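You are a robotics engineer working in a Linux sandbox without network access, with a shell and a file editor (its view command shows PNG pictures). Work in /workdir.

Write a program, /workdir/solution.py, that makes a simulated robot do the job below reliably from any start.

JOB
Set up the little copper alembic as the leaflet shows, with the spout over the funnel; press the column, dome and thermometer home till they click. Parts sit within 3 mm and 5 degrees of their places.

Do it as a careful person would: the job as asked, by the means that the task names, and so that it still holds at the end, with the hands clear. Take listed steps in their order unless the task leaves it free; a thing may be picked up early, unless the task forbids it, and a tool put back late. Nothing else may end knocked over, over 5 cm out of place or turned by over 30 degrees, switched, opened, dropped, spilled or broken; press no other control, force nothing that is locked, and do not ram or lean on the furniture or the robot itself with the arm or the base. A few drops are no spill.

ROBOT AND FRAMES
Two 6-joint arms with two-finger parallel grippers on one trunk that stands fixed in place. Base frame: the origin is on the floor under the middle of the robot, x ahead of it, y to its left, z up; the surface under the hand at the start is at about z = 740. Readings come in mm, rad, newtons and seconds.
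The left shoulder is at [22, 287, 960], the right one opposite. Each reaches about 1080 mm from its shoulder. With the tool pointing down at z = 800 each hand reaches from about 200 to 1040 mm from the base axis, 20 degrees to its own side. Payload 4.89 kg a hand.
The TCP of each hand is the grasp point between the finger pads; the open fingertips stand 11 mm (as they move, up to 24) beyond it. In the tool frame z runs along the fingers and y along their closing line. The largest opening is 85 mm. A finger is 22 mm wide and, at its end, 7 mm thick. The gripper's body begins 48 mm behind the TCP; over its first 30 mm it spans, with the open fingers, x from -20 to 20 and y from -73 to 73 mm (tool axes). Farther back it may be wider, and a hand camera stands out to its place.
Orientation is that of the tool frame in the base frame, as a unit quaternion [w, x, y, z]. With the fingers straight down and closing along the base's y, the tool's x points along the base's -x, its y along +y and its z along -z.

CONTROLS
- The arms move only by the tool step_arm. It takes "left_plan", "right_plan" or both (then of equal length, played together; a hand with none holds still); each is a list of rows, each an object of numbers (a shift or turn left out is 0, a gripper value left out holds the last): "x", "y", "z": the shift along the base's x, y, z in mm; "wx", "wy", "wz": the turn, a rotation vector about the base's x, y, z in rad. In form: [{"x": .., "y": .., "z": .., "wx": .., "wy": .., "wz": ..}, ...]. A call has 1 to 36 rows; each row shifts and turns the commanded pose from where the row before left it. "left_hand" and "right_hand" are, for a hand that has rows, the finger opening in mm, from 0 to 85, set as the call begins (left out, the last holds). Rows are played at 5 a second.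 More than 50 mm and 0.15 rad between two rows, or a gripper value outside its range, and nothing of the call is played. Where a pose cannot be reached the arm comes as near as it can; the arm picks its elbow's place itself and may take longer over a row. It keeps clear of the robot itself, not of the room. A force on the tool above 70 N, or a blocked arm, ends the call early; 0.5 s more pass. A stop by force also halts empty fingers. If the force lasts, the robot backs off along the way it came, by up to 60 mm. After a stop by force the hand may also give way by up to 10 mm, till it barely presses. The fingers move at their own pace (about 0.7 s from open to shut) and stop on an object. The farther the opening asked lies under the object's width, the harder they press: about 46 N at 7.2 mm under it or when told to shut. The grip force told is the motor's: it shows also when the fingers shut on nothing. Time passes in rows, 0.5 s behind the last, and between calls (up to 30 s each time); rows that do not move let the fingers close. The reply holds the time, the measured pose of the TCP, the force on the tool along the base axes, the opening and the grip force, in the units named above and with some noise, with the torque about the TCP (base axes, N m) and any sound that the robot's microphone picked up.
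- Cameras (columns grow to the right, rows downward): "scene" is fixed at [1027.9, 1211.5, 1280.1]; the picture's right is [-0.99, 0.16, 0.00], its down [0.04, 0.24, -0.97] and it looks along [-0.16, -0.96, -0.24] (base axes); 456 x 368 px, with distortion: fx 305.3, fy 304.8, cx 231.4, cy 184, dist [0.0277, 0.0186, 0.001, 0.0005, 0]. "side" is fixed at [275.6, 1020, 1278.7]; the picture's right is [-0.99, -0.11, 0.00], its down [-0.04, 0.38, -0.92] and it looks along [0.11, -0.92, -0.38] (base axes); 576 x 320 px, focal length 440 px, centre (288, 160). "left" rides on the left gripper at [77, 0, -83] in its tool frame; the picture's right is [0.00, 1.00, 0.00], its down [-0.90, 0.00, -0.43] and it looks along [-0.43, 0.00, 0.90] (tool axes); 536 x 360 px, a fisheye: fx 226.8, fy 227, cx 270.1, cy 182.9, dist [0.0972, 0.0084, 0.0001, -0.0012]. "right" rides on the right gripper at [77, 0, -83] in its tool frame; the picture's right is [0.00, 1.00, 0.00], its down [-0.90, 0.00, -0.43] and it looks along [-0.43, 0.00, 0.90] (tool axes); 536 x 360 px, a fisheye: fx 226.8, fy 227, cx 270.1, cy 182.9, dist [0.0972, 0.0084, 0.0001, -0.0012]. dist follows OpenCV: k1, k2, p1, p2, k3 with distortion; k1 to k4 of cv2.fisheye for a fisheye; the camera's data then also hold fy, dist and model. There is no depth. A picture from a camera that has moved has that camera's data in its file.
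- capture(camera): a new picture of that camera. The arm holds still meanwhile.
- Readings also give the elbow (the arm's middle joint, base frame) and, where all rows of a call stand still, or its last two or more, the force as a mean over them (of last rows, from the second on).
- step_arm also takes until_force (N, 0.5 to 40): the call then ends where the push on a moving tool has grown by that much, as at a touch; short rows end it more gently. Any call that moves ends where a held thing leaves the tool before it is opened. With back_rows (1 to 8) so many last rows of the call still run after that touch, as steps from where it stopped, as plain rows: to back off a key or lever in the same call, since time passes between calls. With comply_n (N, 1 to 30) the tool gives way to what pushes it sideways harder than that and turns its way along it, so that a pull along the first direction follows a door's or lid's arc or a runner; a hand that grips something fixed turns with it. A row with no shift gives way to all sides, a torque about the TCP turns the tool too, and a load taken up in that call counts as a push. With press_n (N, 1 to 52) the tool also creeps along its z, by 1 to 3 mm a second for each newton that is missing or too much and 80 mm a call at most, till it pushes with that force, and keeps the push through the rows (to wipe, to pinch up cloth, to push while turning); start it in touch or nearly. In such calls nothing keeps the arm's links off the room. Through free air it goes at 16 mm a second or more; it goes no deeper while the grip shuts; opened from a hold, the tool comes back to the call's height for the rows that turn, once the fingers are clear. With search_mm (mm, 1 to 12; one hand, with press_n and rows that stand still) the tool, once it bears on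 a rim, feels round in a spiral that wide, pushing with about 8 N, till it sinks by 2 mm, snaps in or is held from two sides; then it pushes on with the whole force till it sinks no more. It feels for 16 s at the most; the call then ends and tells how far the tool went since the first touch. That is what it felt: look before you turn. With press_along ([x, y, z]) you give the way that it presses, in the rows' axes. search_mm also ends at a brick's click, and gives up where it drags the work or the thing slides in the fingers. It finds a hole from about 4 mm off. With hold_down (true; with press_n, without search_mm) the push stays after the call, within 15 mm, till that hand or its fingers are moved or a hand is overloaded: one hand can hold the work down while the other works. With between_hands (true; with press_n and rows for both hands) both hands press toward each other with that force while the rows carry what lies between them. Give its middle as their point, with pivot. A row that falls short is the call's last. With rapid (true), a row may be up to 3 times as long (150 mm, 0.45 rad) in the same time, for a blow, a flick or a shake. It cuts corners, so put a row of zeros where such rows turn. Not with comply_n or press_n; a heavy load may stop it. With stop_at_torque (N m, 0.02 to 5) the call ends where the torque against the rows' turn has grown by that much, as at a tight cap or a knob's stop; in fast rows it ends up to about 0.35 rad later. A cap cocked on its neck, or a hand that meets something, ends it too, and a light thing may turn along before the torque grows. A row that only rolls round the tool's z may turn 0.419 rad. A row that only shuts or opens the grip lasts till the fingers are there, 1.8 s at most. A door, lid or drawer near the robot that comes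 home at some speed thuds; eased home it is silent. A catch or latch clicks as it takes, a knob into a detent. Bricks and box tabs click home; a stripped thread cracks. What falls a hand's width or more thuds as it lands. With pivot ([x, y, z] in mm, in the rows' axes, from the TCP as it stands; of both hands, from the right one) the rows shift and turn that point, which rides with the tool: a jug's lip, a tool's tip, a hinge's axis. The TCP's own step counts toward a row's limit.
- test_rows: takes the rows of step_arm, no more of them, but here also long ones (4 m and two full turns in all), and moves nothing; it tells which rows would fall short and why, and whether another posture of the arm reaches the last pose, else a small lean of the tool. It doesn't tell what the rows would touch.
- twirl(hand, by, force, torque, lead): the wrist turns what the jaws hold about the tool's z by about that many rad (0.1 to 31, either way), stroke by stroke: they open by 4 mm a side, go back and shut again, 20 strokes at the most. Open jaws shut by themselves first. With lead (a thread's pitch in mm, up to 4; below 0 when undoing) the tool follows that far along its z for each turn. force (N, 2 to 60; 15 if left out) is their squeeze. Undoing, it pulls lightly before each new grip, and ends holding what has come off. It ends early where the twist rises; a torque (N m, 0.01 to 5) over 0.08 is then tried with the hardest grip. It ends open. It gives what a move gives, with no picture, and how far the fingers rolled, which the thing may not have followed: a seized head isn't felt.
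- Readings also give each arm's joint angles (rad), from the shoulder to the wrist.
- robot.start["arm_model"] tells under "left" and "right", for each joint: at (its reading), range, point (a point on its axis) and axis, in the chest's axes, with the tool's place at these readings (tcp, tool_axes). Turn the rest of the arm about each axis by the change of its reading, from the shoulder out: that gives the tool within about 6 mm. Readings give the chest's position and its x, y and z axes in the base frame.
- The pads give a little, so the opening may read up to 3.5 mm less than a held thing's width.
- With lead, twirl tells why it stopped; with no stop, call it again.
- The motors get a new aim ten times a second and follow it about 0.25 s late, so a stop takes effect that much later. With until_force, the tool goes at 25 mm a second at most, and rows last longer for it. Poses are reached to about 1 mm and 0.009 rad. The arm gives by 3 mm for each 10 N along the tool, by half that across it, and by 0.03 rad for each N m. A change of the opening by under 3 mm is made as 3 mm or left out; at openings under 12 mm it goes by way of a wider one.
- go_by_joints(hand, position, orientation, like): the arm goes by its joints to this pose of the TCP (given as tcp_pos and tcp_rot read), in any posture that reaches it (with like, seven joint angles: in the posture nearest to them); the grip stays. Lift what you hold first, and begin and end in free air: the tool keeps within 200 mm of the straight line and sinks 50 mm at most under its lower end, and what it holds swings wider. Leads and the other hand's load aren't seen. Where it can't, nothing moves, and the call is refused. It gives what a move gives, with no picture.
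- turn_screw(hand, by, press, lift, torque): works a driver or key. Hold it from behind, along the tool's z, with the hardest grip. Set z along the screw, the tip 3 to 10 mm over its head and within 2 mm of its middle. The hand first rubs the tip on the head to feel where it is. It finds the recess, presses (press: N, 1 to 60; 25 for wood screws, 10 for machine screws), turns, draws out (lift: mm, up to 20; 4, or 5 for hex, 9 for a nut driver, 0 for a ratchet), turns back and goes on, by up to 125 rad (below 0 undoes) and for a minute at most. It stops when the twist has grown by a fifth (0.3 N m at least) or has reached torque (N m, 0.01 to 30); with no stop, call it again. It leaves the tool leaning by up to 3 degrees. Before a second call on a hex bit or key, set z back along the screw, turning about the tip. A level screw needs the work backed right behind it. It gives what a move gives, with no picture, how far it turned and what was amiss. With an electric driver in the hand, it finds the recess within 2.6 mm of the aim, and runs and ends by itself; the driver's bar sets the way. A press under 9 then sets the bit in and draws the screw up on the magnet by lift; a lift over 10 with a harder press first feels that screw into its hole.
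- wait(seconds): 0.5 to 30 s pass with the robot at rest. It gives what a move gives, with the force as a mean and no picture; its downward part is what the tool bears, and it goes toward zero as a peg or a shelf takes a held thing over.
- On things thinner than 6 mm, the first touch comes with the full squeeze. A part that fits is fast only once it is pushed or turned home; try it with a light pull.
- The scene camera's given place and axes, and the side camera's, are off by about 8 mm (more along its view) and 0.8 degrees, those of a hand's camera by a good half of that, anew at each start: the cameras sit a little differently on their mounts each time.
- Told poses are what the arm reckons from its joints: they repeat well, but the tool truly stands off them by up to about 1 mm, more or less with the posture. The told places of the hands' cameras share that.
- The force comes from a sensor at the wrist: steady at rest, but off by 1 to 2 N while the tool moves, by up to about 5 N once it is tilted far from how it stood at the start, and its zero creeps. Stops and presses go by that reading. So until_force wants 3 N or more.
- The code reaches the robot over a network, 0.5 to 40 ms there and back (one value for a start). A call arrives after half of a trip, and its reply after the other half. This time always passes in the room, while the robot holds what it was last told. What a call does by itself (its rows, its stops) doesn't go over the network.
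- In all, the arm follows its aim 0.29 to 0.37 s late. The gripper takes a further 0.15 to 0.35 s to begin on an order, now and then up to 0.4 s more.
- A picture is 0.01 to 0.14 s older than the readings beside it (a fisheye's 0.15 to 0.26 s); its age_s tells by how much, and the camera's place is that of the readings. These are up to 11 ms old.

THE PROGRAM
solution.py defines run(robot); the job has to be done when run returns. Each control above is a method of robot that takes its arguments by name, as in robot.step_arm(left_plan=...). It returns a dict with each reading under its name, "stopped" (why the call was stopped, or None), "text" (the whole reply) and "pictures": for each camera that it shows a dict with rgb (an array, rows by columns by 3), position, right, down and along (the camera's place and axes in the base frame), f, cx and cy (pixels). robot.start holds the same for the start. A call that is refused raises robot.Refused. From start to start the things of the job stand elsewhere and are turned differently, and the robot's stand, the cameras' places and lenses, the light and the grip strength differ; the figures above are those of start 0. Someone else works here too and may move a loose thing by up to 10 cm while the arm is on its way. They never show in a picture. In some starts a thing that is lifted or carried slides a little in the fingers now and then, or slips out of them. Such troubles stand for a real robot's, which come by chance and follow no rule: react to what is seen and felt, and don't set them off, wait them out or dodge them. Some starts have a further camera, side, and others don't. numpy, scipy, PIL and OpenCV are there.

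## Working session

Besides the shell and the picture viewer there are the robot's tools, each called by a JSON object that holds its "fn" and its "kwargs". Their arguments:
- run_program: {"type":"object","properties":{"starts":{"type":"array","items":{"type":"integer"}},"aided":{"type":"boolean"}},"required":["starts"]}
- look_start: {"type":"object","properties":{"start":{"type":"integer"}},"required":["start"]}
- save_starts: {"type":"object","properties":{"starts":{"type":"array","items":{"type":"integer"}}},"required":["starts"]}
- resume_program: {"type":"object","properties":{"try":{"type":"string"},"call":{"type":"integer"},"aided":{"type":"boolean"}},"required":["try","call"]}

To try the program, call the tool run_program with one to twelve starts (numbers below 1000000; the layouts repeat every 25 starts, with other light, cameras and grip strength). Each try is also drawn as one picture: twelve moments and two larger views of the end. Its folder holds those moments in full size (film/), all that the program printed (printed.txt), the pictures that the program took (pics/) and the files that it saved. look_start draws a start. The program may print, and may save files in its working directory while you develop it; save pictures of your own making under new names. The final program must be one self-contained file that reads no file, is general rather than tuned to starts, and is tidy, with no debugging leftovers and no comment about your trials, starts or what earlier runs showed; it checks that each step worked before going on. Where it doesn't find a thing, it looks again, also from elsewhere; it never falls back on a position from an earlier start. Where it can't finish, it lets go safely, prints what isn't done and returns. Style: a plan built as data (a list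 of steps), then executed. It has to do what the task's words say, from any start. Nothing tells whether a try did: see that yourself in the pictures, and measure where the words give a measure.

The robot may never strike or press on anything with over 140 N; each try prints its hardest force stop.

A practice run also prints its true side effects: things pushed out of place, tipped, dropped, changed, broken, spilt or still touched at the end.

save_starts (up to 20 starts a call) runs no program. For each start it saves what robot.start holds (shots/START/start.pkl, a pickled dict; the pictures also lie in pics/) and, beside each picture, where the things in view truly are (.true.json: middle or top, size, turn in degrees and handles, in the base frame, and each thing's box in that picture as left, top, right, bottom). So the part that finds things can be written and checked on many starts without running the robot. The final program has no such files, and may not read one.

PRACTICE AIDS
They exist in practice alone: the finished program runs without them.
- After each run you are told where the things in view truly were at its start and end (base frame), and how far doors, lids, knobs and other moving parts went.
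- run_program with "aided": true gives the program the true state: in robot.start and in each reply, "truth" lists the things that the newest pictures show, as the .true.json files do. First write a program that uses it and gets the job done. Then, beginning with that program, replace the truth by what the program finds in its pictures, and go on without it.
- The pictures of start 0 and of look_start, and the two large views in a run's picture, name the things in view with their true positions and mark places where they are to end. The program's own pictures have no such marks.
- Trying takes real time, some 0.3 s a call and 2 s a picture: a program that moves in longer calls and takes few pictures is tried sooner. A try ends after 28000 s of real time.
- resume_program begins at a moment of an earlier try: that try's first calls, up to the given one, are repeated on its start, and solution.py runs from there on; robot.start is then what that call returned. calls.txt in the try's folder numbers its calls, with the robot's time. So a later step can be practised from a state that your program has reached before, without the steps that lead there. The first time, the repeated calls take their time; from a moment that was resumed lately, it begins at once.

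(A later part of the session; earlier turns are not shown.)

```bash
cd /workdir && cat src/a_geom.py src/b_solid.py src/c_kit.py
```

```text
"""Sets up the little copper alembic. Lengths are in mm, forces in N, poses are 4 x 4 matrices."""
import itertools
import re
from dataclasses import dataclass, replace
from functools import cache, cached_property, partial

import cv2
import numpy as np
from numpy.lib.stride_tricks import sliding_window_view
from scipy.sparse.csgraph import shortest_path
from scipy.spatial import cKDTree
from scipy.spatial.transform import Rotation

# ---------------------------------------------------------------- poses

EX, EY, UP = np.eye(3)


def dot(a, b):
    return np.sum(a * b, axis=-1)


def norm(v):
    return np.linalg.norm(v, axis=-1)


def unit(v):
    return v / (norm(v)[..., None] + 1e-12)


def angle(a, b):
    return np.degrees(np.arccos(np.clip(dot(unit(a), unit(b)), -1, 1)))


def pose(position=(0, 0, 0), rotation=np.eye(3)):
    T = np.eye(4)
    T[:3, :3], T[:3, 3] = rotation, position
    return T


def turn(axis, degrees):
    return pose(rotation=Rotation.from_rotvec(np.radians(degrees) * axis).as_matrix())


def swing(a, b):
    """The shortest turn that takes direction a to direction b."""
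    axis = np.cross(a, b)
    return turn(unit(axis if norm(axis) > 1e-9 else np.cross(a, [.6, .8, .1])), angle(a, b))


def inv(T):
    return pose(-T[:3, :3].T @ T[:3, 3], T[:3, :3].T)


def apply(T, points):
    """Points moved by a pose, or by each of a stack of poses."""
    moved = np.asarray(points, float) @ np.swapaxes(T[..., :3, :3], -1, -2)
    return moved + (T[:3, 3] if T.ndim == 2 else T[:, None, :3, 3])


def raised(T, height):
    return pose(height * UP) @ T


def backed(T, distance):
    return T @ pose(-distance * UP)


def nudged(T, step):
    """T shifted by step[:3] and turned about its origin by the rotation vector step[3:]."""
    return pose(T[:3, 3] + step[:3], Rotation.from_rotvec(step[3:]).as_matrix() @ T[:3, :3])


def difference(T, origin):
    """The step by which origin has to be nudged to become T."""
    return np.r_[T[:3, 3] - origin[:3, 3], Rotation.from_matrix(T[:3, :3] @ origin[:3, :3].T).as_rotvec()]

# ---------------------------------------------------------------- shapes


class Lathe:
    """A surface of revolution about z. The (radius, height) profile has the material on its left."""

    def __init__(self, profile, frame=np.eye(4), rims=True):
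        self.profile, self.frame, self.back, self.rims = np.array(profile, float), frame, inv(frame), rims
        self.start, self.run = self.profile[:-1], np.diff(self.profile, axis=0)
        self.length = norm(self.run)
        self.normal = np.c_[self.run[:, 1], -self.run[:, 0]] / self.length[:, None]
        self.creased = dot(self.normal[1:], self.normal[:-1]) < 0.6

    def outline(self, eye, spacing):
        """Points, tangents and weights of the silhouettes and creases for an eye; hidden ones included."""
        eye = apply(self.back, eye)
        far, bearing = np.hypot(*eye[:2]) + 1e-9, np.arctan2(eye[1], eye[0])
        lean = dot(self.normal, [0, eye[2]] - self.start)
        slope = self.normal[:, 0] * far
        flank = np.flatnonzero(np.abs(lean) < np.abs(slope))
        which, share = spread(np.maximum(np.round(self.length[flank] / spacing), 1).astype(int))
        face = np.tile(flank[which], 2)
        theta = np.repeat([1, -1], len(which)) * np.arccos(-lean[face] / slope[face])
        rz = self.start[face] + np.tile(share, 2)[:, None] * self.run[face]
        along = np.c_[self.run[face] / self.length[face, None], np.zeros(len(face))]
        weight = np.minimum(self.length[face] / spacing, 1)
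        if self.rims:
            face, share = spread(np.ceil(2 * np.pi * self.profile[1:-1, 0] / spacing).astype(int))
            around = 2 * np.pi * share
            front = [slope[f] * np.cos(around) + lean[f] > 0 for f in (face, face + 1)]
            border = front[0] != front[1]
            keep = border | (front[0] & self.creased[face])
            theta, rz = np.r_[theta, around[keep]], np.r_[rz, self.profile[face[keep] + 1]]
            along = np.r_[along, np.tile([0, 0, 1.], (keep.sum(), 1))]
            weight = np.r_[weight, np.where(border[keep], 1, 0.35)]
        c, s = np.cos(theta + bearing), np.sin(theta + bearing)
        tangent = np.c_[along[:, 0] * c - along[:, 2] * s, along[:, 0] * s + along[:, 2] * c, along[:, 1]]
        return apply(self.frame, np.c_[rz[:, 0] * c, rz[:, 0] * s, rz[:, 1]]), tangent @ self.frame[:3, :3].T, weight

    def hides(self, points, eye):
        p = apply(self.back, points)
        v = unit(apply(self.back, eye) - p)
        dr, dz = self.run[:, 0], np.where(self.run[:, 1] == 0, 1e-3, self.run[:, 1])
        g, h = self.start[:, 0] * dz + dr * (p[:, 2:] - self.start[:, 1]), dr * v[:, 2:]
        a = dz ** 2 * (1 - v[:, 2:] ** 2) - h ** 2 + 1e-15
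        b = dz ** 2 * np.sum(p[:, :2] * v[:, :2], axis=1, keepdims=True) - g * h
        c = dz ** 2 * np.sum(p[:, :2] ** 2, axis=1, keepdims=True) - g ** 2
        square = b * b - a * c
        root, hit = np.sqrt(np.maximum(square, 0)), False
        for t in ((root - b) / a, (-root - b) / a):
            share = (p[:, 2:] + t * v[:, 2:] - self.start[:, 1]) / dz
            hit = hit | ((square > 0) & (t > 0.8) & (share >= 0) & (share <= 1))
        return hit.any(axis=1)

    def skin(self, spacing):
        """Points spread over the surface."""
        face, share = spread(np.ceil(self.length / spacing).astype(int))
        rz = np.r_[self.start[face] + share[:, None] * self.run[face], self.profile]
        ring, share = spread(np.maximum(np.ceil(2 * np.pi * rz[:, 0] / spacing), 1).astype(int))
        around = 2 * np.pi * share
        return apply(self.frame, np.c_[rz[ring, 0] * np.cos(around), rz[ring, 0] * np.sin(around), rz[ring, 1]])


class Block:
    """A box between two corners; its outline is that of its top."""

    def __init__(self, low, high, frame=np.eye(4)):
        self.low, self.high = np.minimum(low, high).astype(float), np.maximum(low, high).astype(float)
        self.frame, self.back = frame, inv(frame)

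    def at(self, T):
        return Block(self.low, self.high, T @ self.frame)

    def grown(self, margin):
        return Block(self.low - margin, self.high + margin, self.frame)

    def outline(self, eye, spacing):
        (x0, y0, _), (x1, y1, z) = self.low, self.high
        corners = np.array([[x0, y0, z], [x1, y0, z], [x1, y1, z], [x0, y1, z], [x0, y0, z]])
        run = np.diff(corners, axis=0)
        side, share = spread(np.ceil(norm(run) / spacing).astype(int))
        points = corners[side] + share[:, None] * run[side]
        return apply(self.frame, points), unit(run[side]) @ self.frame[:3, :3].T, np.ones(len(side))

    def hides(self, points, eye):
        p = apply(self.back, points)
        v = apply(self.back, eye) - p + 1e-9
        t0, t1 = (self.low - p) / v, (self.high - p) / v
        return np.maximum(np.minimum(t0, t1).max(axis=1), 0.005) < np.minimum(np.maximum(t0, t1).min(axis=1), 1)

    def skin(self, spacing):
        """Points spread through the box."""
        axes = [np.linspace(a, b, int((b - a) / spacing) + 2) for a, b in zip(self.low, self.high)]
        return apply(self.frame, grid(*axes))

    def distance(self, points):
        d = np.abs(apply(self.back, points) - (self.low + self.high) / 2) - (self.high - self.low) / 2
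        return norm(np.maximum(d, 0)) + np.minimum(d.max(axis=-1), 0)


def grid(*axes):
    return np.stack(np.meshgrid(*axes, indexing="ij"), axis=-1).reshape(-1, len(axes)).astype(float)


def spread(counts):
    """For items cut into so many pieces each: every piece's item, and its middle as a share of that item."""
    item = np.repeat(np.arange(len(counts)), counts)
    return item, (np.arange(len(item)) - (np.cumsum(counts) - counts)[item] + 0.5) / counts[item]


def tube(radius, *path):
    path = np.array(path, float)
    return [Lathe([(radius, 0), (radius, norm(b - a))], pose(a) @ swing(UP, b - a), rims=False)
            for a, b in zip(path, path[1:])]


def hidden(points, eye, things):
    """Which points the things, each (shapes, pose), hide from the eye."""
    result = np.zeros(len(points), bool)
    for shapes, T in things:
        back = inv(T)
        local, local_eye = apply(back, points), apply(back, eye)
        for shape in shapes:
            result |= shape.hides(local, local_eye)
    return result


# ---------------------------------------------------------------- the kit and the plan

DOWN = pose(rotation=np.diag([-1., 1, -1]))
SLANTS = range(-165, 181, 15)


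def fingertip(gap):
    """How far the fingertips stand beyond the TCP at an opening."""
    return 11 + 57 * (np.sqrt(1 - (0.643 - (85 - gap) / 114) ** 2) - 0.766)


@dataclass(eq=False)
class Grip:
    """A round stretch of a part, so wide, that the fingertips pass by `reach` when they hold it at `point`. Slanted
    fingers pass its axis by `bite` at the most. From a blind grip the hand's camera sees little of the part."""
    point: tuple
    width: float
    reach: float
    frame: object = None
    dislike: float = 0
    bite: float = 99
    blind: bool = False

    @property
    def opening(self):
        return min(self.width + 24, 85)

    def grasp(self, slant):
        sin, cos = np.sin(np.radians(slant)), np.cos(np.radians(slant))
        aside = max(self.reach * abs(sin) + 11 * abs(cos) - self.bite, 0) * np.sign(round(sin, 3))
        return pose(self.point + aside * EX) @ turn(EY, slant) @ backed(DOWN, fingertip(self.width) - self.reach)

    @cached_property
    def grasps(self):
        """Tool poses in the part's frame, by slant and by bearing."""
        frame = np.eye(4) if self.frame is None else self.frame
        return np.array([[frame @ turn(UP, bearing) @ self.grasp(slant) for bearing in range(0, 360, 15)]
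                         for slant in SLANTS])


@dataclass(eq=False)
class Part:
    """A loose part. A keyed one is not the same all round, though its first `body` shapes may be."""
    name: str
    colour: str
    shapes: list
    grips: list
    keyed: bool = False
    body: int = None
    stands: bool = True

    @property
    def round(self):
        return not self.keyed or self.body is not None

    def __post_init__(self):
        shallow = [replace(grip, reach=grip.reach / 3, bite=4.5, dislike=grip.dislike + 12) for grip in self.grips]
        self.grips = self.grips + shallow

    @cached_property
    def skin(self):
        return np.concatenate([shape.skin(4) for shape in self.shapes])

    @cached_property
    def hull(self):
        return np.concatenate([shape.skin(10) for shape in self.shapes])

    @cached_property
    def core(self):
        return np.concatenate([shape.skin(6) for shape in self.shapes[:self.body]])

    @cached_property
    def middle(self):
        return (self.core.min(axis=0) + self.core.max(axis=0)) / 2

    @cached_property
    def centroid(self):
        return self.skin.mean(axis=0)

    @cached_property
    def radius(self):
        return norm(self.core - self.middle).max()

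    @cached_property
    def height(self):
        return np.ptp(self.skin[:, 2])

    def on_floor(self, attitude):
        """The pose with that attitude over the point of the floor under the part's middle."""
        T = attitude @ pose(-self.middle)
        return raised(T, -apply(T, self.core)[:, 2].min())

    def resting_tilt(self, tilt, roll=np.eye(4)):
        """The tilt about y that the part, rolled so, falls to when it is let go of at a tilt."""
        def centroid_height(degrees):
            return apply(self.on_floor(turn(EY, degrees) @ roll), self.centroid)[2]

        while (lower := min((tilt, tilt - 3, tilt + 3), key=centroid_height)) != tilt:
            tilt = lower
        return tilt


BURNER = Part("burner", "brass", [
    Lathe([(0, 0), (22, 0), (22, 20.5), (18.8, 26), (4, 28.6), (4, 35.5), (2.4, 35.5), (2.4, 42), (0, 42)])],
    [Grip((0, 0, 16), 44, 5)])
TRIVET = Part("trivet", "iron", [
    Lathe([(42, 52), (45.9, 52), (45.9, 62), (40.2, 62), (40.2, 52), (42, 52)]),
    Lathe([(42, 0), (43.9, 0), (43.9, 12), (40, 12), (40, 0), (42, 0)])],
    [Grip((0, 43, 57), 7, 10), Grip((0, 42, 6), 5, 7, dislike=20)])
POT = Part("pot", "copper", [
    Lathe([(0, 0), (36.5, 0), (36.5, 7), (47.4, 7), (52.5, 15.6), (54.7, 23), (55.8, 33.4), (53.4, 47.3), (48.7, 56.2),
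           (43.8, 62.9), (35.8, 68.9), (35.8, 90), (33.2, 90), (33.2, 68), (26.8, 68), (26.8, 66), (45, 56), (53, 32),
           (35, 9), (0, 9)])],
    [Grip((0, 0, 80), 72, 8)])
SIEVE = Part("sieve", "white", [
    Lathe([(0, 0), (30.4, 0), (30.4, 2.7), (2.5, 2.7), (2.5, 23.5), (6.9, 23.5), (6.9, 35.2), (2, 38), (0, 38)])],
    [Grip((0, 0, 30), 13.5, 8), Grip((0, 0, 1.5), 61, 8, dislike=20)])
COLUMN = Part("column", "copper", [
    Lathe([(29, 0), (30, 0), (30, 12), (37, 12), (37, 15), (35, 15), (35, 52), (32.5, 52), (32.5, 15), (28.2, 15),
           (28.2, 0), (29, 0)])],
    [Grip((0, 0, 33), 70, 14)])
DOME = Part("dome", "copper", [
    Lathe([(0, 40), (28, 20), (28, 0), (29.8, 0), (29.8, 12), (35.8, 12), (41.8, 19), (44.6, 29.7), (43.9, 36),
           (39.6, 46), (23.4, 60), (10.4, 66.1), (10.4, 87), (8.5, 87), (8.5, 60), (0, 60)])],
    [Grip((0, 0, 78), 20.5, 8)])
FLASK = Part("flask", "blue", [
    Lathe([(0, 0), (21.8, 0), (21.8, 35.4), (10.3, 49.8), (10.3, 62), (7.5, 62), (7.5, 50), (0, 50)])],
    [Grip((0, 0, 27), 43.5, 10), Grip((0, 0, 57), 20.6, 7, dislike=14)])
STAND = Part("stand", "iron", [
    Lathe([(0, 0), (29.6, 0), (29.6, 8.7), (7.7, 8.7), (7.7, 96.2), (36.8, 96.2), (36.8, 106), (35, 106), (35, 101),
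           (0, 101)])],
    [Grip((0, 0, 101), 74, 12), Grip((0, 0, 55), 15.4, 9, dislike=10)])
FUNNEL = Part("funnel", "steel", [
    Lathe([(0, 0), (4, 0), (6.3, 3), (6.3, 13.5), (9.7, 13.5), (20.3, 26.5), (20.3, 36), (18, 36), (18, 27), (6.5, 14),
           (5.4, 14), (5.4, 14.3), (0, 14.3)])],
    [Grip((0, 0, 31), 41, 7), Grip((0, 0, 8), 12.6, 6, dislike=20)], stands=False)
COOLER = Part("cooler", "copper", [
    Lathe([(0, 0), (31.5, 0), (32.7, 3.4), (32.7, 70), (30.2, 70), (30.2, 4), (0, 4)]),
    Lathe([(0, 64), (10.5, 64), (10.5, 85), (8.6, 85), (8.6, 66), (0, 66)]),
    *tube(3, (33, 0, 22), (67, 0, 18), (70, 0, 15), (70, 0, 4))],
    [Grip((0, 0, 58), 66, 12), Grip((0, 0, 40), 66, 12, dislike=10)], keyed=True, body=2)
NECK = Part("swan neck", "copper", [
    Lathe([(0, 0), (5.2, 0), (5.2, 14), (8.5, 14), (8.5, 22), (6, 22), (6, 48), (7, 48), (7, 62), (3, 62), (3, 50),
           (0, 50)]),
    Lathe([(0, 0), (5.2, 0), (5.2, 14), (8.5, 14), (8.5, 22), (6, 22)], pose((155.7, 0, -72))),
    *tube(6, (6, 0, 35.3), (32, 0, 42.4), (56, 0, 46), (128, 0, 25.4), (143, 0, 18.7), (153, 0, 4.3), (155.7, 0, -5),
          (155.7, 0, -50))],
    [Grip((0, 0, 0), 11.6, 10, pose((50, 0, 45)) @ turn(EY, 90)),
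     Grip((0, 0, 0), 11.6, 10, pose((92, 0, 35.7)) @ turn(EY, 106), dislike=8),
     Grip((0, 0, 0), 11.8, 10, pose((155.7, 0, -24)), dislike=30, blind=True)], keyed=True, stands=False)
THERMOMETER = Part("thermometer", "white", [
    Lathe([(0, 0), (1.1, 0), (2.2, 2.7), (2.2, 18), (16, 18), (16, 29), (0, 29)])],
    [Grip((0, 0, 23), 32, 6), Grip((0, 0, 7), 4.6, 6, dislike=20)], stands=False)
PLAINEST_FIRST = [POT, DOME, COLUMN, COOLER, TRIVET, STAND, FLASK, BURNER, NECK, SIEVE, FUNNEL, THERMOMETER]


@dataclass(eq=False)
class Step:
    """Seat a part at a place and heading in the slab's frame. It goes `depth` into a ring of the slab or into the
    part that it is `on`, where it has some play, and then is in the way of the parts that it stands `over`."""
    part: Part
    place: tuple
    depth: float
    on: Part = None
    over: Part = None
    play: float = 0
    heading: float = 0
    click: bool = False
    flat_top: bool = False

    def pose(self, slab):
        return slab @ pose(self.place) @ turn(UP, self.heading)


PLAN = [
    Step(BURNER, (15, 70, 0), 7),
    Step(TRIVET, (15, 70, 0), 7, over=BURNER),
    Step(POT, (15, 70, 55), 7, on=TRIVET, play=2),
    Step(SIEVE, (15, 70, 123), 22, on=POT, play=1),
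    Step(COLUMN, (15, 70, 133), 12, on=POT, over=SIEVE, play=0.5, click=True),
    Step(DOME, (15, 70, 173), 12, on=COLUMN, play=0.5, click=True),
    Step(FLASK, (-40, -85, 0), 7),
    Step(STAND, (30, -85, 0), 7),
    Step(FUNNEL, (-40, -85, 48), 14, on=FLASK, play=0.3),
    Step(COOLER, (30, -85, 100), 6, on=STAND, over=FUNNEL, play=1, heading=180),
    Step(NECK, (15, 70, 245), 15, on=DOME, over=COOLER, play=1.5, heading=-84.5),
    Step(THERMOMETER, (15, 70, 292), 15, on=NECK, click=True, flat_top=True),
]
STEP_OF = {step.part: step for step in PLAN}

# The workplace, in the frame of the slab's top: x away from the robot, y to its left.
SLAB = Block((-85, -150, -22), (85, 150, 0))
BOARD = Block((-225, -400, -32), (115, 400, -22))
TABLE = Block((-270, -520, -200), (545, 520, -32))
SCREENS = [Block((-68, -700, -200), (700, -490, 1200)), Block((530, -700, -200), (700, 560, 1200)),
           Block((-100, -700, 850), (700, 560, 1200))]
TOWEL_RAIL = [Block((-495, -540, 678), (700, -516, 702)), Block((-495, -540, 678), (-460, -516, 1300)),
              Block((-150, -550, 410), (700, -500, 705))]
SHIRT = Block((160, 275, -32), (390, 500, 90))
RINGS = [(15, 70, 44.7), (15, 70, 22.7), (30, -85, 30.7), (-40, -85, 22.7)]
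FITTINGS = [Lathe([(r + 3, -1), (r + 3, 7), (r, 7), (r, -1)], pose((x, y, 0))) for x, y, r in RINGS] + [
    Lathe([(r, -22), (r, top), (r - 6, top), (r - 6, -22)], pose((x, y, 0)))
    for x, y, r, top in [(-85, -330, 14.5, -6), (-170, -260, 9.5, -4), (-170, 0, 11.5, 68), (-170, -156, 11.5, -6)]]
FITTINGS_SKIN = np.concatenate([shape.skin(4) for shape in FITTINGS])
NECK_REST = pose((-170, 0, 54)) @ turn(UP, -90)
LEAFLET = Block((-153, -210, -60), (153, 210, 0), pose((-19, 0, 132)) @ turn(EY, -60))
ROBOT_BODY = [Block((-400, -620, 0), (175, 620, 800)), Block((-400, -80, 0), (20, 80, 2000)),
              Block((-150, -120, 1400), (50, 120, 1600))]
```

```bash
cd /workdir && cat src/d_arm.py src/e_view.py
```

```text
# ---------------------------------------------------------------- the arms and their room

SHOULDER = np.array([60, -420, 960.])
JOINT_LOW, JOINT_HIGH = np.array([-2.0, -1.6, 0.35, -1.1, 0.4, -3.0]), np.array([2.0, 1.9, 2.72, 4.7, 2.74, 3.0])
JOINT_WEIGHT = np.array([500, 500, 350, 250, 250, 70.])
TRAVEL_MARGIN, WORK_MARGIN, STANDOFF, HOVER = 10, 2, 70, 55


def gripper_balls(gap):
    """The gripper and its camera as balls (x, y, z, radius) in the tool frame; the first 20 are the pads."""
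    tip, y = fingertip(gap), gap / 2
    pad = [(x, y + r, tip - z, r) for z, r, xs in [(3.5, 3.5, (-8, 0, 8)), (10, 4.5, (-7, 0, 7)), (19, 6.5, (-5, 5)),
                                                   (30, 6.5, (-5, 5))] for x in xs]
    links = [(x, y + out, tip - z, r) for out, z, r in [(15, 42, 13), (22, 58, 15)] for x in (-6, 6)]
    links += [(0, 50, -55, 21), (0, 48, -75, 22), (0, 22, -70, 24)]
    body = [(0, 0, -68, 22), (0, 0, -105, 40), (0, 0, -140, 44), (-38, 0, -100, 25), (48, 0, -104, 24),
            (80, 0, -98, 32)]
    flip = [1, -1, 1, 1]
    return np.r_[pad, np.multiply(pad, flip), links, np.multiply(links, flip), body]


class Arm:
    """Kinematics of one arm; the left one is the mirror image of the right one."""

    def __init__(self, side):
        self.flip = np.array([1, -1 if side == "left" else 1, 1, 1.])
        self.home = self.solve(pose(np.array([270, -320, 1060]) * self.flip[:3]) @ DOWN)

    def solve(self, T):
        """Joint angles for tool poses; NaN where they are out of reach."""
        T = T * self.flip * self.flip[:, None]
        x, a = T[..., :3, 0], T[..., :3, 2]
        wrist = T[..., :3, 3] - 242 * a - SHOULDER
        with np.errstate(invalid="ignore"):
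            pan = np.arctan2(wrist[..., 1], wrist[..., 0]) - np.arcsin(134 / norm(wrist[..., :2]))
            u = np.stack([np.cos(pan), np.sin(pan), 0 * pan], axis=-1)
            pitch = np.arctan2(-dot(a, u), -a[..., 2])
            d = np.cos(pitch)[..., None] * u - np.sin(pitch)[..., None] * UP
            out, up = dot(wrist - 100 * d, u), (wrist - 100 * d)[..., 2]
            bend = np.arccos((out ** 2 + up ** 2 - 425 ** 2 - 392 ** 2) / (2 * 425 * 392))
            lift = np.arctan2(out, up) - np.arctan2(392 * np.sin(bend), 425 + 392 * np.cos(bend))
            q = np.stack([pan, lift, bend, lift + bend - pitch, np.arccos(dot(a, np.cross(UP, u))),
                          np.arctan2(dot(np.cross(x, d), a), -dot(d, x))], axis=-1)
        return q

    def pose(self, q):
        """Tool poses, and the links as balls (centres, radii), for a stack of joint angles."""
        pan, lift, bend, wrist, yaw, roll = (q[:, k, None] for k in range(6))
        u = np.cos(pan) * EX + np.sin(pan) * EY
        n, pitch = np.cross(UP, u), lift + bend - wrist
        upper, fore = (np.sin(t) * u + np.cos(t) * UP for t in (lift, lift + bend))
        d = np.cos(pitch) * u - np.sin(pitch) * UP
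        a = np.cos(yaw) * n - np.sin(yaw) * (np.cos(pitch) * UP + np.sin(pitch) * u)
        x = -d * np.cos(roll) + np.cross(d, a) * np.sin(roll)
        elbow = SHOULDER + 7 * n + 425 * upper
        cuff = elbow + 392 * fore
        knuckle = cuff + 127 * n + 100 * d
        T = np.tile(np.eye(4), (len(q), 1, 1))
        T[:, :3] = np.stack([x, np.cross(a, x), a, knuckle + 242 * a], axis=-1)
        balls = [(SHOULDER + s * n, 72) for s in (0, 80, 150)] + [(SHOULDER - 100 * UP + 0 * n, 85)]
        balls += [(SHOULDER + 138 * n + s * upper, 62) for s in range(70, 400, 55)]
        balls += [(elbow + s * n, 63) for s in (0, 70, 140)] + [(elbow + s * fore, 50) for s in range(60, 380, 42)]
        balls += [(cuff + s * n, 50) for s in (-20, 20, 60, 100)]
        balls += [(knuckle - s * d, 50) for s in (110, 70, 35)] + [(knuckle + s * a, 50) for s in (-20, 20, 60)]
        centres, radii = zip(*balls)
        return T * self.flip * self.flip[:, None], np.stack(centres, axis=1) * self.flip[:3], np.array(radii)

    def cloud(self, q):
        """The whole arm in one posture, as points within 85 mm of which it lies."""
        T, links, _ = self.pose(q[None])
        return cKDTree(np.r_[links[0], apply(T[0], gripper_balls(85)[:, :3] * [1, 0.5, 1])]), 85


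class Room:
    """What one arm has to keep clear of, with its fingers at an opening and perhaps a load (points, tool frame)."""

    def __init__(self, arm, gap, blocks, clouds, load=None):
        self.arm, self.blocks, self.clouds = arm, blocks, clouds
        self.balls = gripper_balls(gap)
        if load is not None:
            self.balls = np.r_[self.balls, np.c_[load, np.full(len(load), 6)]]

    def clearance(self, q):
        """The least distance to anything, up to 30, for each of a stack of joint angles; -99 out of range."""
        result = np.full(len(q), -99.)
        valid = ((q > JOINT_LOW) & (q < JOINT_HIGH)).all(axis=1)
        if valid.any():
            T, links, radii = self.arm.pose(q[valid])
            tool = apply(T, self.balls[:, :3])
            own = norm(tool[:, 20:40, None] - links[:, None, :20]) - self.balls[20:40, 3, None] - radii[:20]
            centres, radii = np.concatenate([links[:, 4:], tool], axis=1), np.r_[radii[4:], self.balls[:, 3]]
            apart = np.min([block.distance(centres) for block in self.blocks], axis=0)
            for tree, thickness in self.clouds:
                distance, _ = tree.query(centres, distance_upper_bound=thickness + 90, eps=.05)
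                apart = np.minimum(apart, distance - thickness)
            result[valid] = np.minimum(np.minimum((apart - radii).min(axis=1), own.min(axis=(1, 2)) - 15), 30)
        return result

    def clearance_at(self, T):
        return self.clearance(self.arm.solve(T.reshape(-1, 4, 4)))

    def route(self, start, goal, margin, detour):
        """A short chain of postures from start to goal with free straight legs between them, or None."""
        ends = np.array([start, goal])
        first, last = self.arm.pose(ends)[0]
        between = self.arm.pose(np.linspace(start, goal, 5))[0]
        stops = [raised(T, h) for T in between for h in (30, 60, 100, 160, 240, 340)]
        stops += [raised(T, max(first[2, 3], last[2, 3]) - T[2, 3] + h) for T in (first, last) for h in (0, 30)]
        stops += [pose((-100, 0, h)) @ T for T in between for h in (40, 140)]
        stops += [nudged(first, share * difference(last, first)) for share in (0.25, 0.5, 0.75)]
        scatter = np.random.default_rng(detour).normal(size=(70, 6)) * detour / JOINT_WEIGHT
        nodes = np.r_[self.arm.solve(np.array(stops)), np.linspace(start, goal, 70) + scatter, [self.arm.home]]
        nodes = np.r_[ends, nodes[self.clearance(nodes) > margin]]
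        length, slack = norm((nodes[:, None] - nodes) * JOINT_WEIGHT), self.clearance(nodes)
        cost, free = length + 30, set()
        for _ in range(400):
            before = shortest_path(cost, indices=1, return_predecessors=True)[1]
            if before[0] < 0:
                break
            chain = [0]
            while chain[-1] != 1:
                chain.append(before[chain[-1]])
            for a, b in zip(chain, chain[1:]):
                if (a, b) not in free:
                    count = int(length[a, b] / 12) + 3
                    gain = np.linspace(0, 0.06 * length[a, b], count)
                    needed = np.minimum(np.minimum(slack[a] + gain, slack[b] + gain[::-1]), margin) - 1
                    if (self.clearance(np.linspace(nodes[a], nodes[b], count)) < needed).any():
                        cost[a, b] = cost[b, a] = np.inf
                        break
                    free.add((a, b))
            else:
                return nodes[chain]
        return None


# ---------------------------------------------------------------- measuring in pictures


def camera_axes(picture):
    return Rotation.from_matrix(np.array([picture[k] for k in ("right", "down", "along")]).T).as_matrix()


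def finger_blocks(gap):
    """What the gripper hides from its own camera."""
    tip, y = fingertip(gap), gap / 2
    return [Block((-21, -75, -100), (21, 75, -46))] + [block for s in (1, -1) for block in (
        Block((-12.5, s * (y - 1), tip + 1.5), (12.5, s * (y + 14), tip - 40)),
        Block((-20, s * (y - 6), tip - 36), (20, s * (y + 38), -50)))]


class View:
    """One picture of a hand's fisheye camera. `telling` is low where it is overexposed or shows known things."""

    def __init__(self, picture, hand):
        self.hand, self.tool = hand, hand.tool
        self.rgb = np.asarray(picture["rgb"], np.float32)
        self.focal, self.centre = np.array([picture["f"], picture["fy"]]), np.array([picture["cx"], picture["cy"]])
        self.distortion = np.r_[picture["dist"][::-1], 1]
        axes = camera_axes(picture)
        self.told = pose(hand.tool[:3, 3] + axes @ hand.lever, axes)
        self.fingers = (finger_blocks(hand.gap), hand.tool)
        self.telling = np.where(cv2.erode(self.rgb.min(axis=2), np.ones((5, 5))) > 238, 0.5, 1).astype(np.float32)

    @property
    def pose(self):
        return self.told @ self.hand.mount

    @property
    def eye(self):
        return self.pose[:3, 3]

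    def project(self, points):
        p = apply(inv(self.pose), points)
        r = np.hypot(p[..., 0], p[..., 1]) + 1e-9
        theta = np.minimum(np.arctan2(r, p[..., 2]), 1.5)
        return self.centre + self.focal * p[..., :2] * (theta * np.polyval(self.distortion, theta ** 2) / r)[..., None]

    def inside(self, uv):
        height, width = self.rgb.shape[:2]
        return ((uv > 3) & (uv < [width - 4, height - 4])).all(axis=-1) & (norm(uv - self.centre) < 0.5 * width)

    def sees(self, points, others):
        seen = self.inside(self.project(points))
        seen[seen] = ~hidden(points[seen], self.eye, [self.fingers, *others])
        return seen

    def trace(self, shapes, T, others=(), pixels=3.5):
        """The visible outline of shapes at a pose: its points, their pixels, its normals in the picture, weights."""
        eye = apply(inv(T), self.eye)
        spacing = pixels * norm(eye) / self.focal[0]
        points, tangents, weight = (np.concatenate(a) for a in zip(*(s.outline(eye, spacing) for s in shapes)))
        points, tangents = apply(T, points), tangents @ T[:3, :3].T
        seen = self.sees(points, [(shapes, T), *others])
        points, uv = points[seen], self.project(points[seen])
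        return points, uv, unit(self.project(points + 0.1 * tangents[seen]) - uv)[:, ::-1] * [1, -1], weight[seen]

    def discount(self, shapes, T):
        """Notes that edges along the outline of a known thing tell nothing about other things."""
        for u, v in self.trace(shapes, T, pixels=2)[1].round().astype(int).tolist():
            cv2.circle(self.telling, (u, v), 1, 0.15, -1)

    def slope(self, points, uv, normal):
        """By how many pixels points move along the normals for each mm along x, y and z."""
        return dot(self.project(points + 0.1 * np.eye(3)[:, None]) - uv, normal).T / 0.1

    def edges(self, uv, normal, reach, warm=False):
        """How far along the normals edges lie, within about `reach` pixels, and how surely. With warm, only edges
        count whose inner side is the more yellow."""
        if not len(uv):
            return np.zeros(0), np.zeros(0)
        steps = np.arange(-np.ceil(3.3 * reach) - 2, np.ceil(3.3 * reach) + 2.1) * 0.75
        line, aside = uv[:, None] + steps[:, None] * normal[:, None], normal[:, None, ::-1] * [0.9, -0.9]
        colour = sum(sample(self.rgb, line + k * aside) for k in (-1, 0, 1)) / 3
        change = norm(colour[:, 2:] - colour[:, :-2])
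        a, b, c = change[:, :-2], change[:, 1:-1], change[:, 2:]
        peak = (b > a) & (b >= c)
        offset = steps[2:-2] + 0.375 * np.where(peak, (a - c) / (a - 2 * b + c - 1e-6), 0)
        contrast = b / full_contrast(colour[:, 2:-2])
        share = peak * contrast ** 2 / (contrast ** 2 + 0.15 ** 2) * np.exp(-0.5 * (offset / reach) ** 2)
        if warm:
            warmth = (colour[..., 0] - colour[..., 2]) / (colour[..., 0] + colour[..., 2] + 10)
            share = share * (warmth[:, :-4] - warmth[:, 4:] > 0.02)
        total = share.sum(axis=1)
        return (share * offset).sum(axis=1) / (total + 1e-6), total / (total + 0.2)


def full_contrast(colour):
    """The step in colour that counts as a contrast of 1; the camera flattens both shadows and highlights."""
    return np.interp(colour.mean(axis=-1), (0, 160, 205, 255), (40, 200, 200, 80)).astype(np.float32)


def sample(image, uv):
    return cv2.remap(image, uv.astype(np.float32), None, cv2.INTER_LINEAR, borderMode=cv2.BORDER_REPLICATE)


ROUGH, FINE = (4, 3, 2.4, 2, 1.4, 1.4, 1, 0.7), (2, 1.4, 1.4, 1, 1, 0.7, 0.7, 0.7)
COARSE = (4, 4, 3, 3, 2) + FINE


def fit(shapes, T, views, others=(), reaches=COARSE, stiffness=np.zeros((6, 6))):
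    """The pose near T at which the outline of shapes lies on edges in all views; stiffness ties it to T."""
    start = T
    for reach in reaches:
        normal_matrix = stiffness + np.diag([.03, .03, .03, 300, 300, 300])
        pull = stiffness @ difference(start, T)
        for view in views:
            points, uv, normal, weight = view.trace(shapes, T, others)
            offset, trust = view.edges(uv, normal, reach)
            slope = view.slope(points, uv, normal)
            rows = np.c_[slope, np.cross(points - T[:3, 3], slope)]
            weighted = rows.T * (weight * trust / (1 + (offset / reach) ** 2))
            normal_matrix, pull = normal_matrix + weighted @ rows, pull + weighted @ offset
        T = nudged(T, np.linalg.solve(normal_matrix, pull))
    return T


def support(shapes, T, views, others=()):
    """The share of the visible outline that lies on edges, and how many pixels of outline are visible."""
    found = total = 0
    for view in views:
        _, uv, normal, weight = view.trace(shapes, T, others)
        weight = weight * view.telling[tuple(uv.round().astype(int).T[::-1])]
        found, total = found + weight @ view.edges(uv, normal, 0.6)[1], total + weight.sum()
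    return found / (total + 3), 3.5 * total


def slab_marks(view, slab):
    """The outline of the slab's top and of its rings, with normals that point away from stone and brass."""
    around = np.radians(np.arange(0, 360, 7.5))
    radial = np.c_[np.cos(around), np.sin(around), 0 * around]
    corners = np.array([[[x, y, z] + (r + out) * radial for x, y, r in RINGS]
                        for out, z in [(0.2, 0), (0, 7.3), (2.1, 7.3), (2.9, 0)]]).reshape(4, -1, 3)
    rim, along, _ = Block(-np.array([84, 149, 1]), (84, 149, 0)).outline(None, 6)
    along = np.r_[np.tile(np.cross(UP, radial), (len(RINGS), 1)), along] @ slab[:3, :3].T
    corners, rim = apply(slab, corners), apply(slab, rim)
    base = np.r_[corners[0], rim]
    normal = unit(view.project(base + 0.1 * along) - view.project(base))[:, ::-1] * [1, -1]
    each = np.arange(corners.shape[1])
    across = dot(view.project(corners), normal[each])
    outward = np.sign(dot(view.project(1.01 * rim - 0.01 * slab[:3, 3]) - view.project(rim), normal[len(each):]))
    points = np.r_[corners[across.argmax(axis=0), each], corners[across.argmin(axis=0), each], rim]
    normal = np.r_[normal[each], -normal[each], normal[len(each):] * outward[:, None]]
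    return points, normal, np.arange(len(points)) >= 2 * len(each)


def calibrate(slab, views, hands):
    """Finds where the slab lies and how the cameras sit on their mounts. Returns the slab's pose and the share of
    its marks that are seen where they should be."""
    for reach in (9, 9, 7, 7, 5, 5, 4, 4, 3, 3, 2, 2, 2, 1.4, 1.4, 1, 1, 1, 0.7, 0.7, 0.7):
        stiffness = np.r_[[1e-3, 1e-3, 1e-3, 1], np.tile([.01, .01, .005, 3e3, 3e3, 3e3], len(hands))]
        normal_matrix = np.diag(stiffness)
        pull = -stiffness * np.r_[np.zeros(4), np.ravel([difference(hand.mount, np.eye(4)) for hand in hands])]
        trusts = []
        for view in views:
            points, normal, on_rim = slab_marks(view, slab)
            use = view.sees(points, []) & (on_rim | (reach < 4))
            points, normal, uv = points[use], normal[use], view.project(points[use])
            offset, trust = view.edges(uv, normal, reach, warm=True)
            slope = view.slope(points, uv, normal)
            rows = np.zeros((len(uv), len(pull)))
            rows[:, :4] = np.c_[slope, np.cross(points - slab[:3, 3], slope)[:, 2]]
            if view.hand in hands:
                k, axes = 4 + 6 * hands.index(view.hand), view.told[:3, :3]
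                rows[:, k:k + 6] = -np.c_[slope @ axes, np.cross(points - view.eye, slope) @ axes]
            weighted = rows.T * (trust / (1 + (offset / reach) ** 2))
            normal_matrix, pull = normal_matrix + weighted @ rows, pull + weighted @ offset
            trusts.append(trust)
        step = np.linalg.solve(normal_matrix, pull)
        slab = nudged(slab, np.r_[step[:3], 0, 0, step[3]])
        for hand, change in zip(hands, step[4:].reshape(-1, 6)):
            hand.mount = nudged(hand.mount, change)
    return slab, np.mean(np.concatenate(trusts + [[0]]))


def find_slab(views):
    """Lays the pictures flat and looks for the pale slab on the grey board on the wooden table."""
    cell, half = 8, 100
    grid = np.stack(np.meshgrid(*[cell * np.arange(-half, half + 1.)] * 2, [0.], indexing="ij"), axis=-1)[:, :, 0]
    centre = np.array([600, 0, 760])
    kinds, count = 0, 1e-3
    for view in views:
        seen = view.sees((grid + centre).reshape(-1, 3), []).reshape(grid.shape[:2])
        r, g, b = np.moveaxis(np.log(sample(cv2.blur(view.rgb, (3, 3)), view.project(grid + centre)) + 8), -1, 0)
        level = np.median(g[seen]) if seen.any() else 0
        board, wood = (r - b < 0.1) & (r - b > -0.5), r - b > 0.36
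        kinds = kinds + np.dstack([board, wood, ~wood & (r - b > 0) & (g > level)]) * seen[..., None]
        count = count + seen[..., None]
    kinds = (kinds / count).astype(np.float32)
    window = grid[half - 70:half + 71, half - 70:half + 71]
    padded, best = np.pad(kinds, ((70, 70), (70, 70), (0, 0))), (-np.inf, None)
    for heading in range(-80, 81, 2):
        local = apply(turn(UP, -heading), window)
        slab, board = SLAB.distance(local - 10 * UP) < 0, BOARD.distance(local - 27 * UP) < 0
        around = (BOARD.distance(local - 27 * UP) < 45) & ~board
        template = np.dstack([1. * board - 2. * slab - around, around - 1. * board, 3. * slab - 0.5 * board])
        score = cv2.matchTemplate(padded, template.astype(np.float32), cv2.TM_CCORR)
        if score.max() > best[0]:
            place = grid[np.unravel_index(score.argmax(), score.shape)] + centre + 12 * UP
            best = score.max(), pose(place) @ turn(UP, heading)
    return best[1]
```

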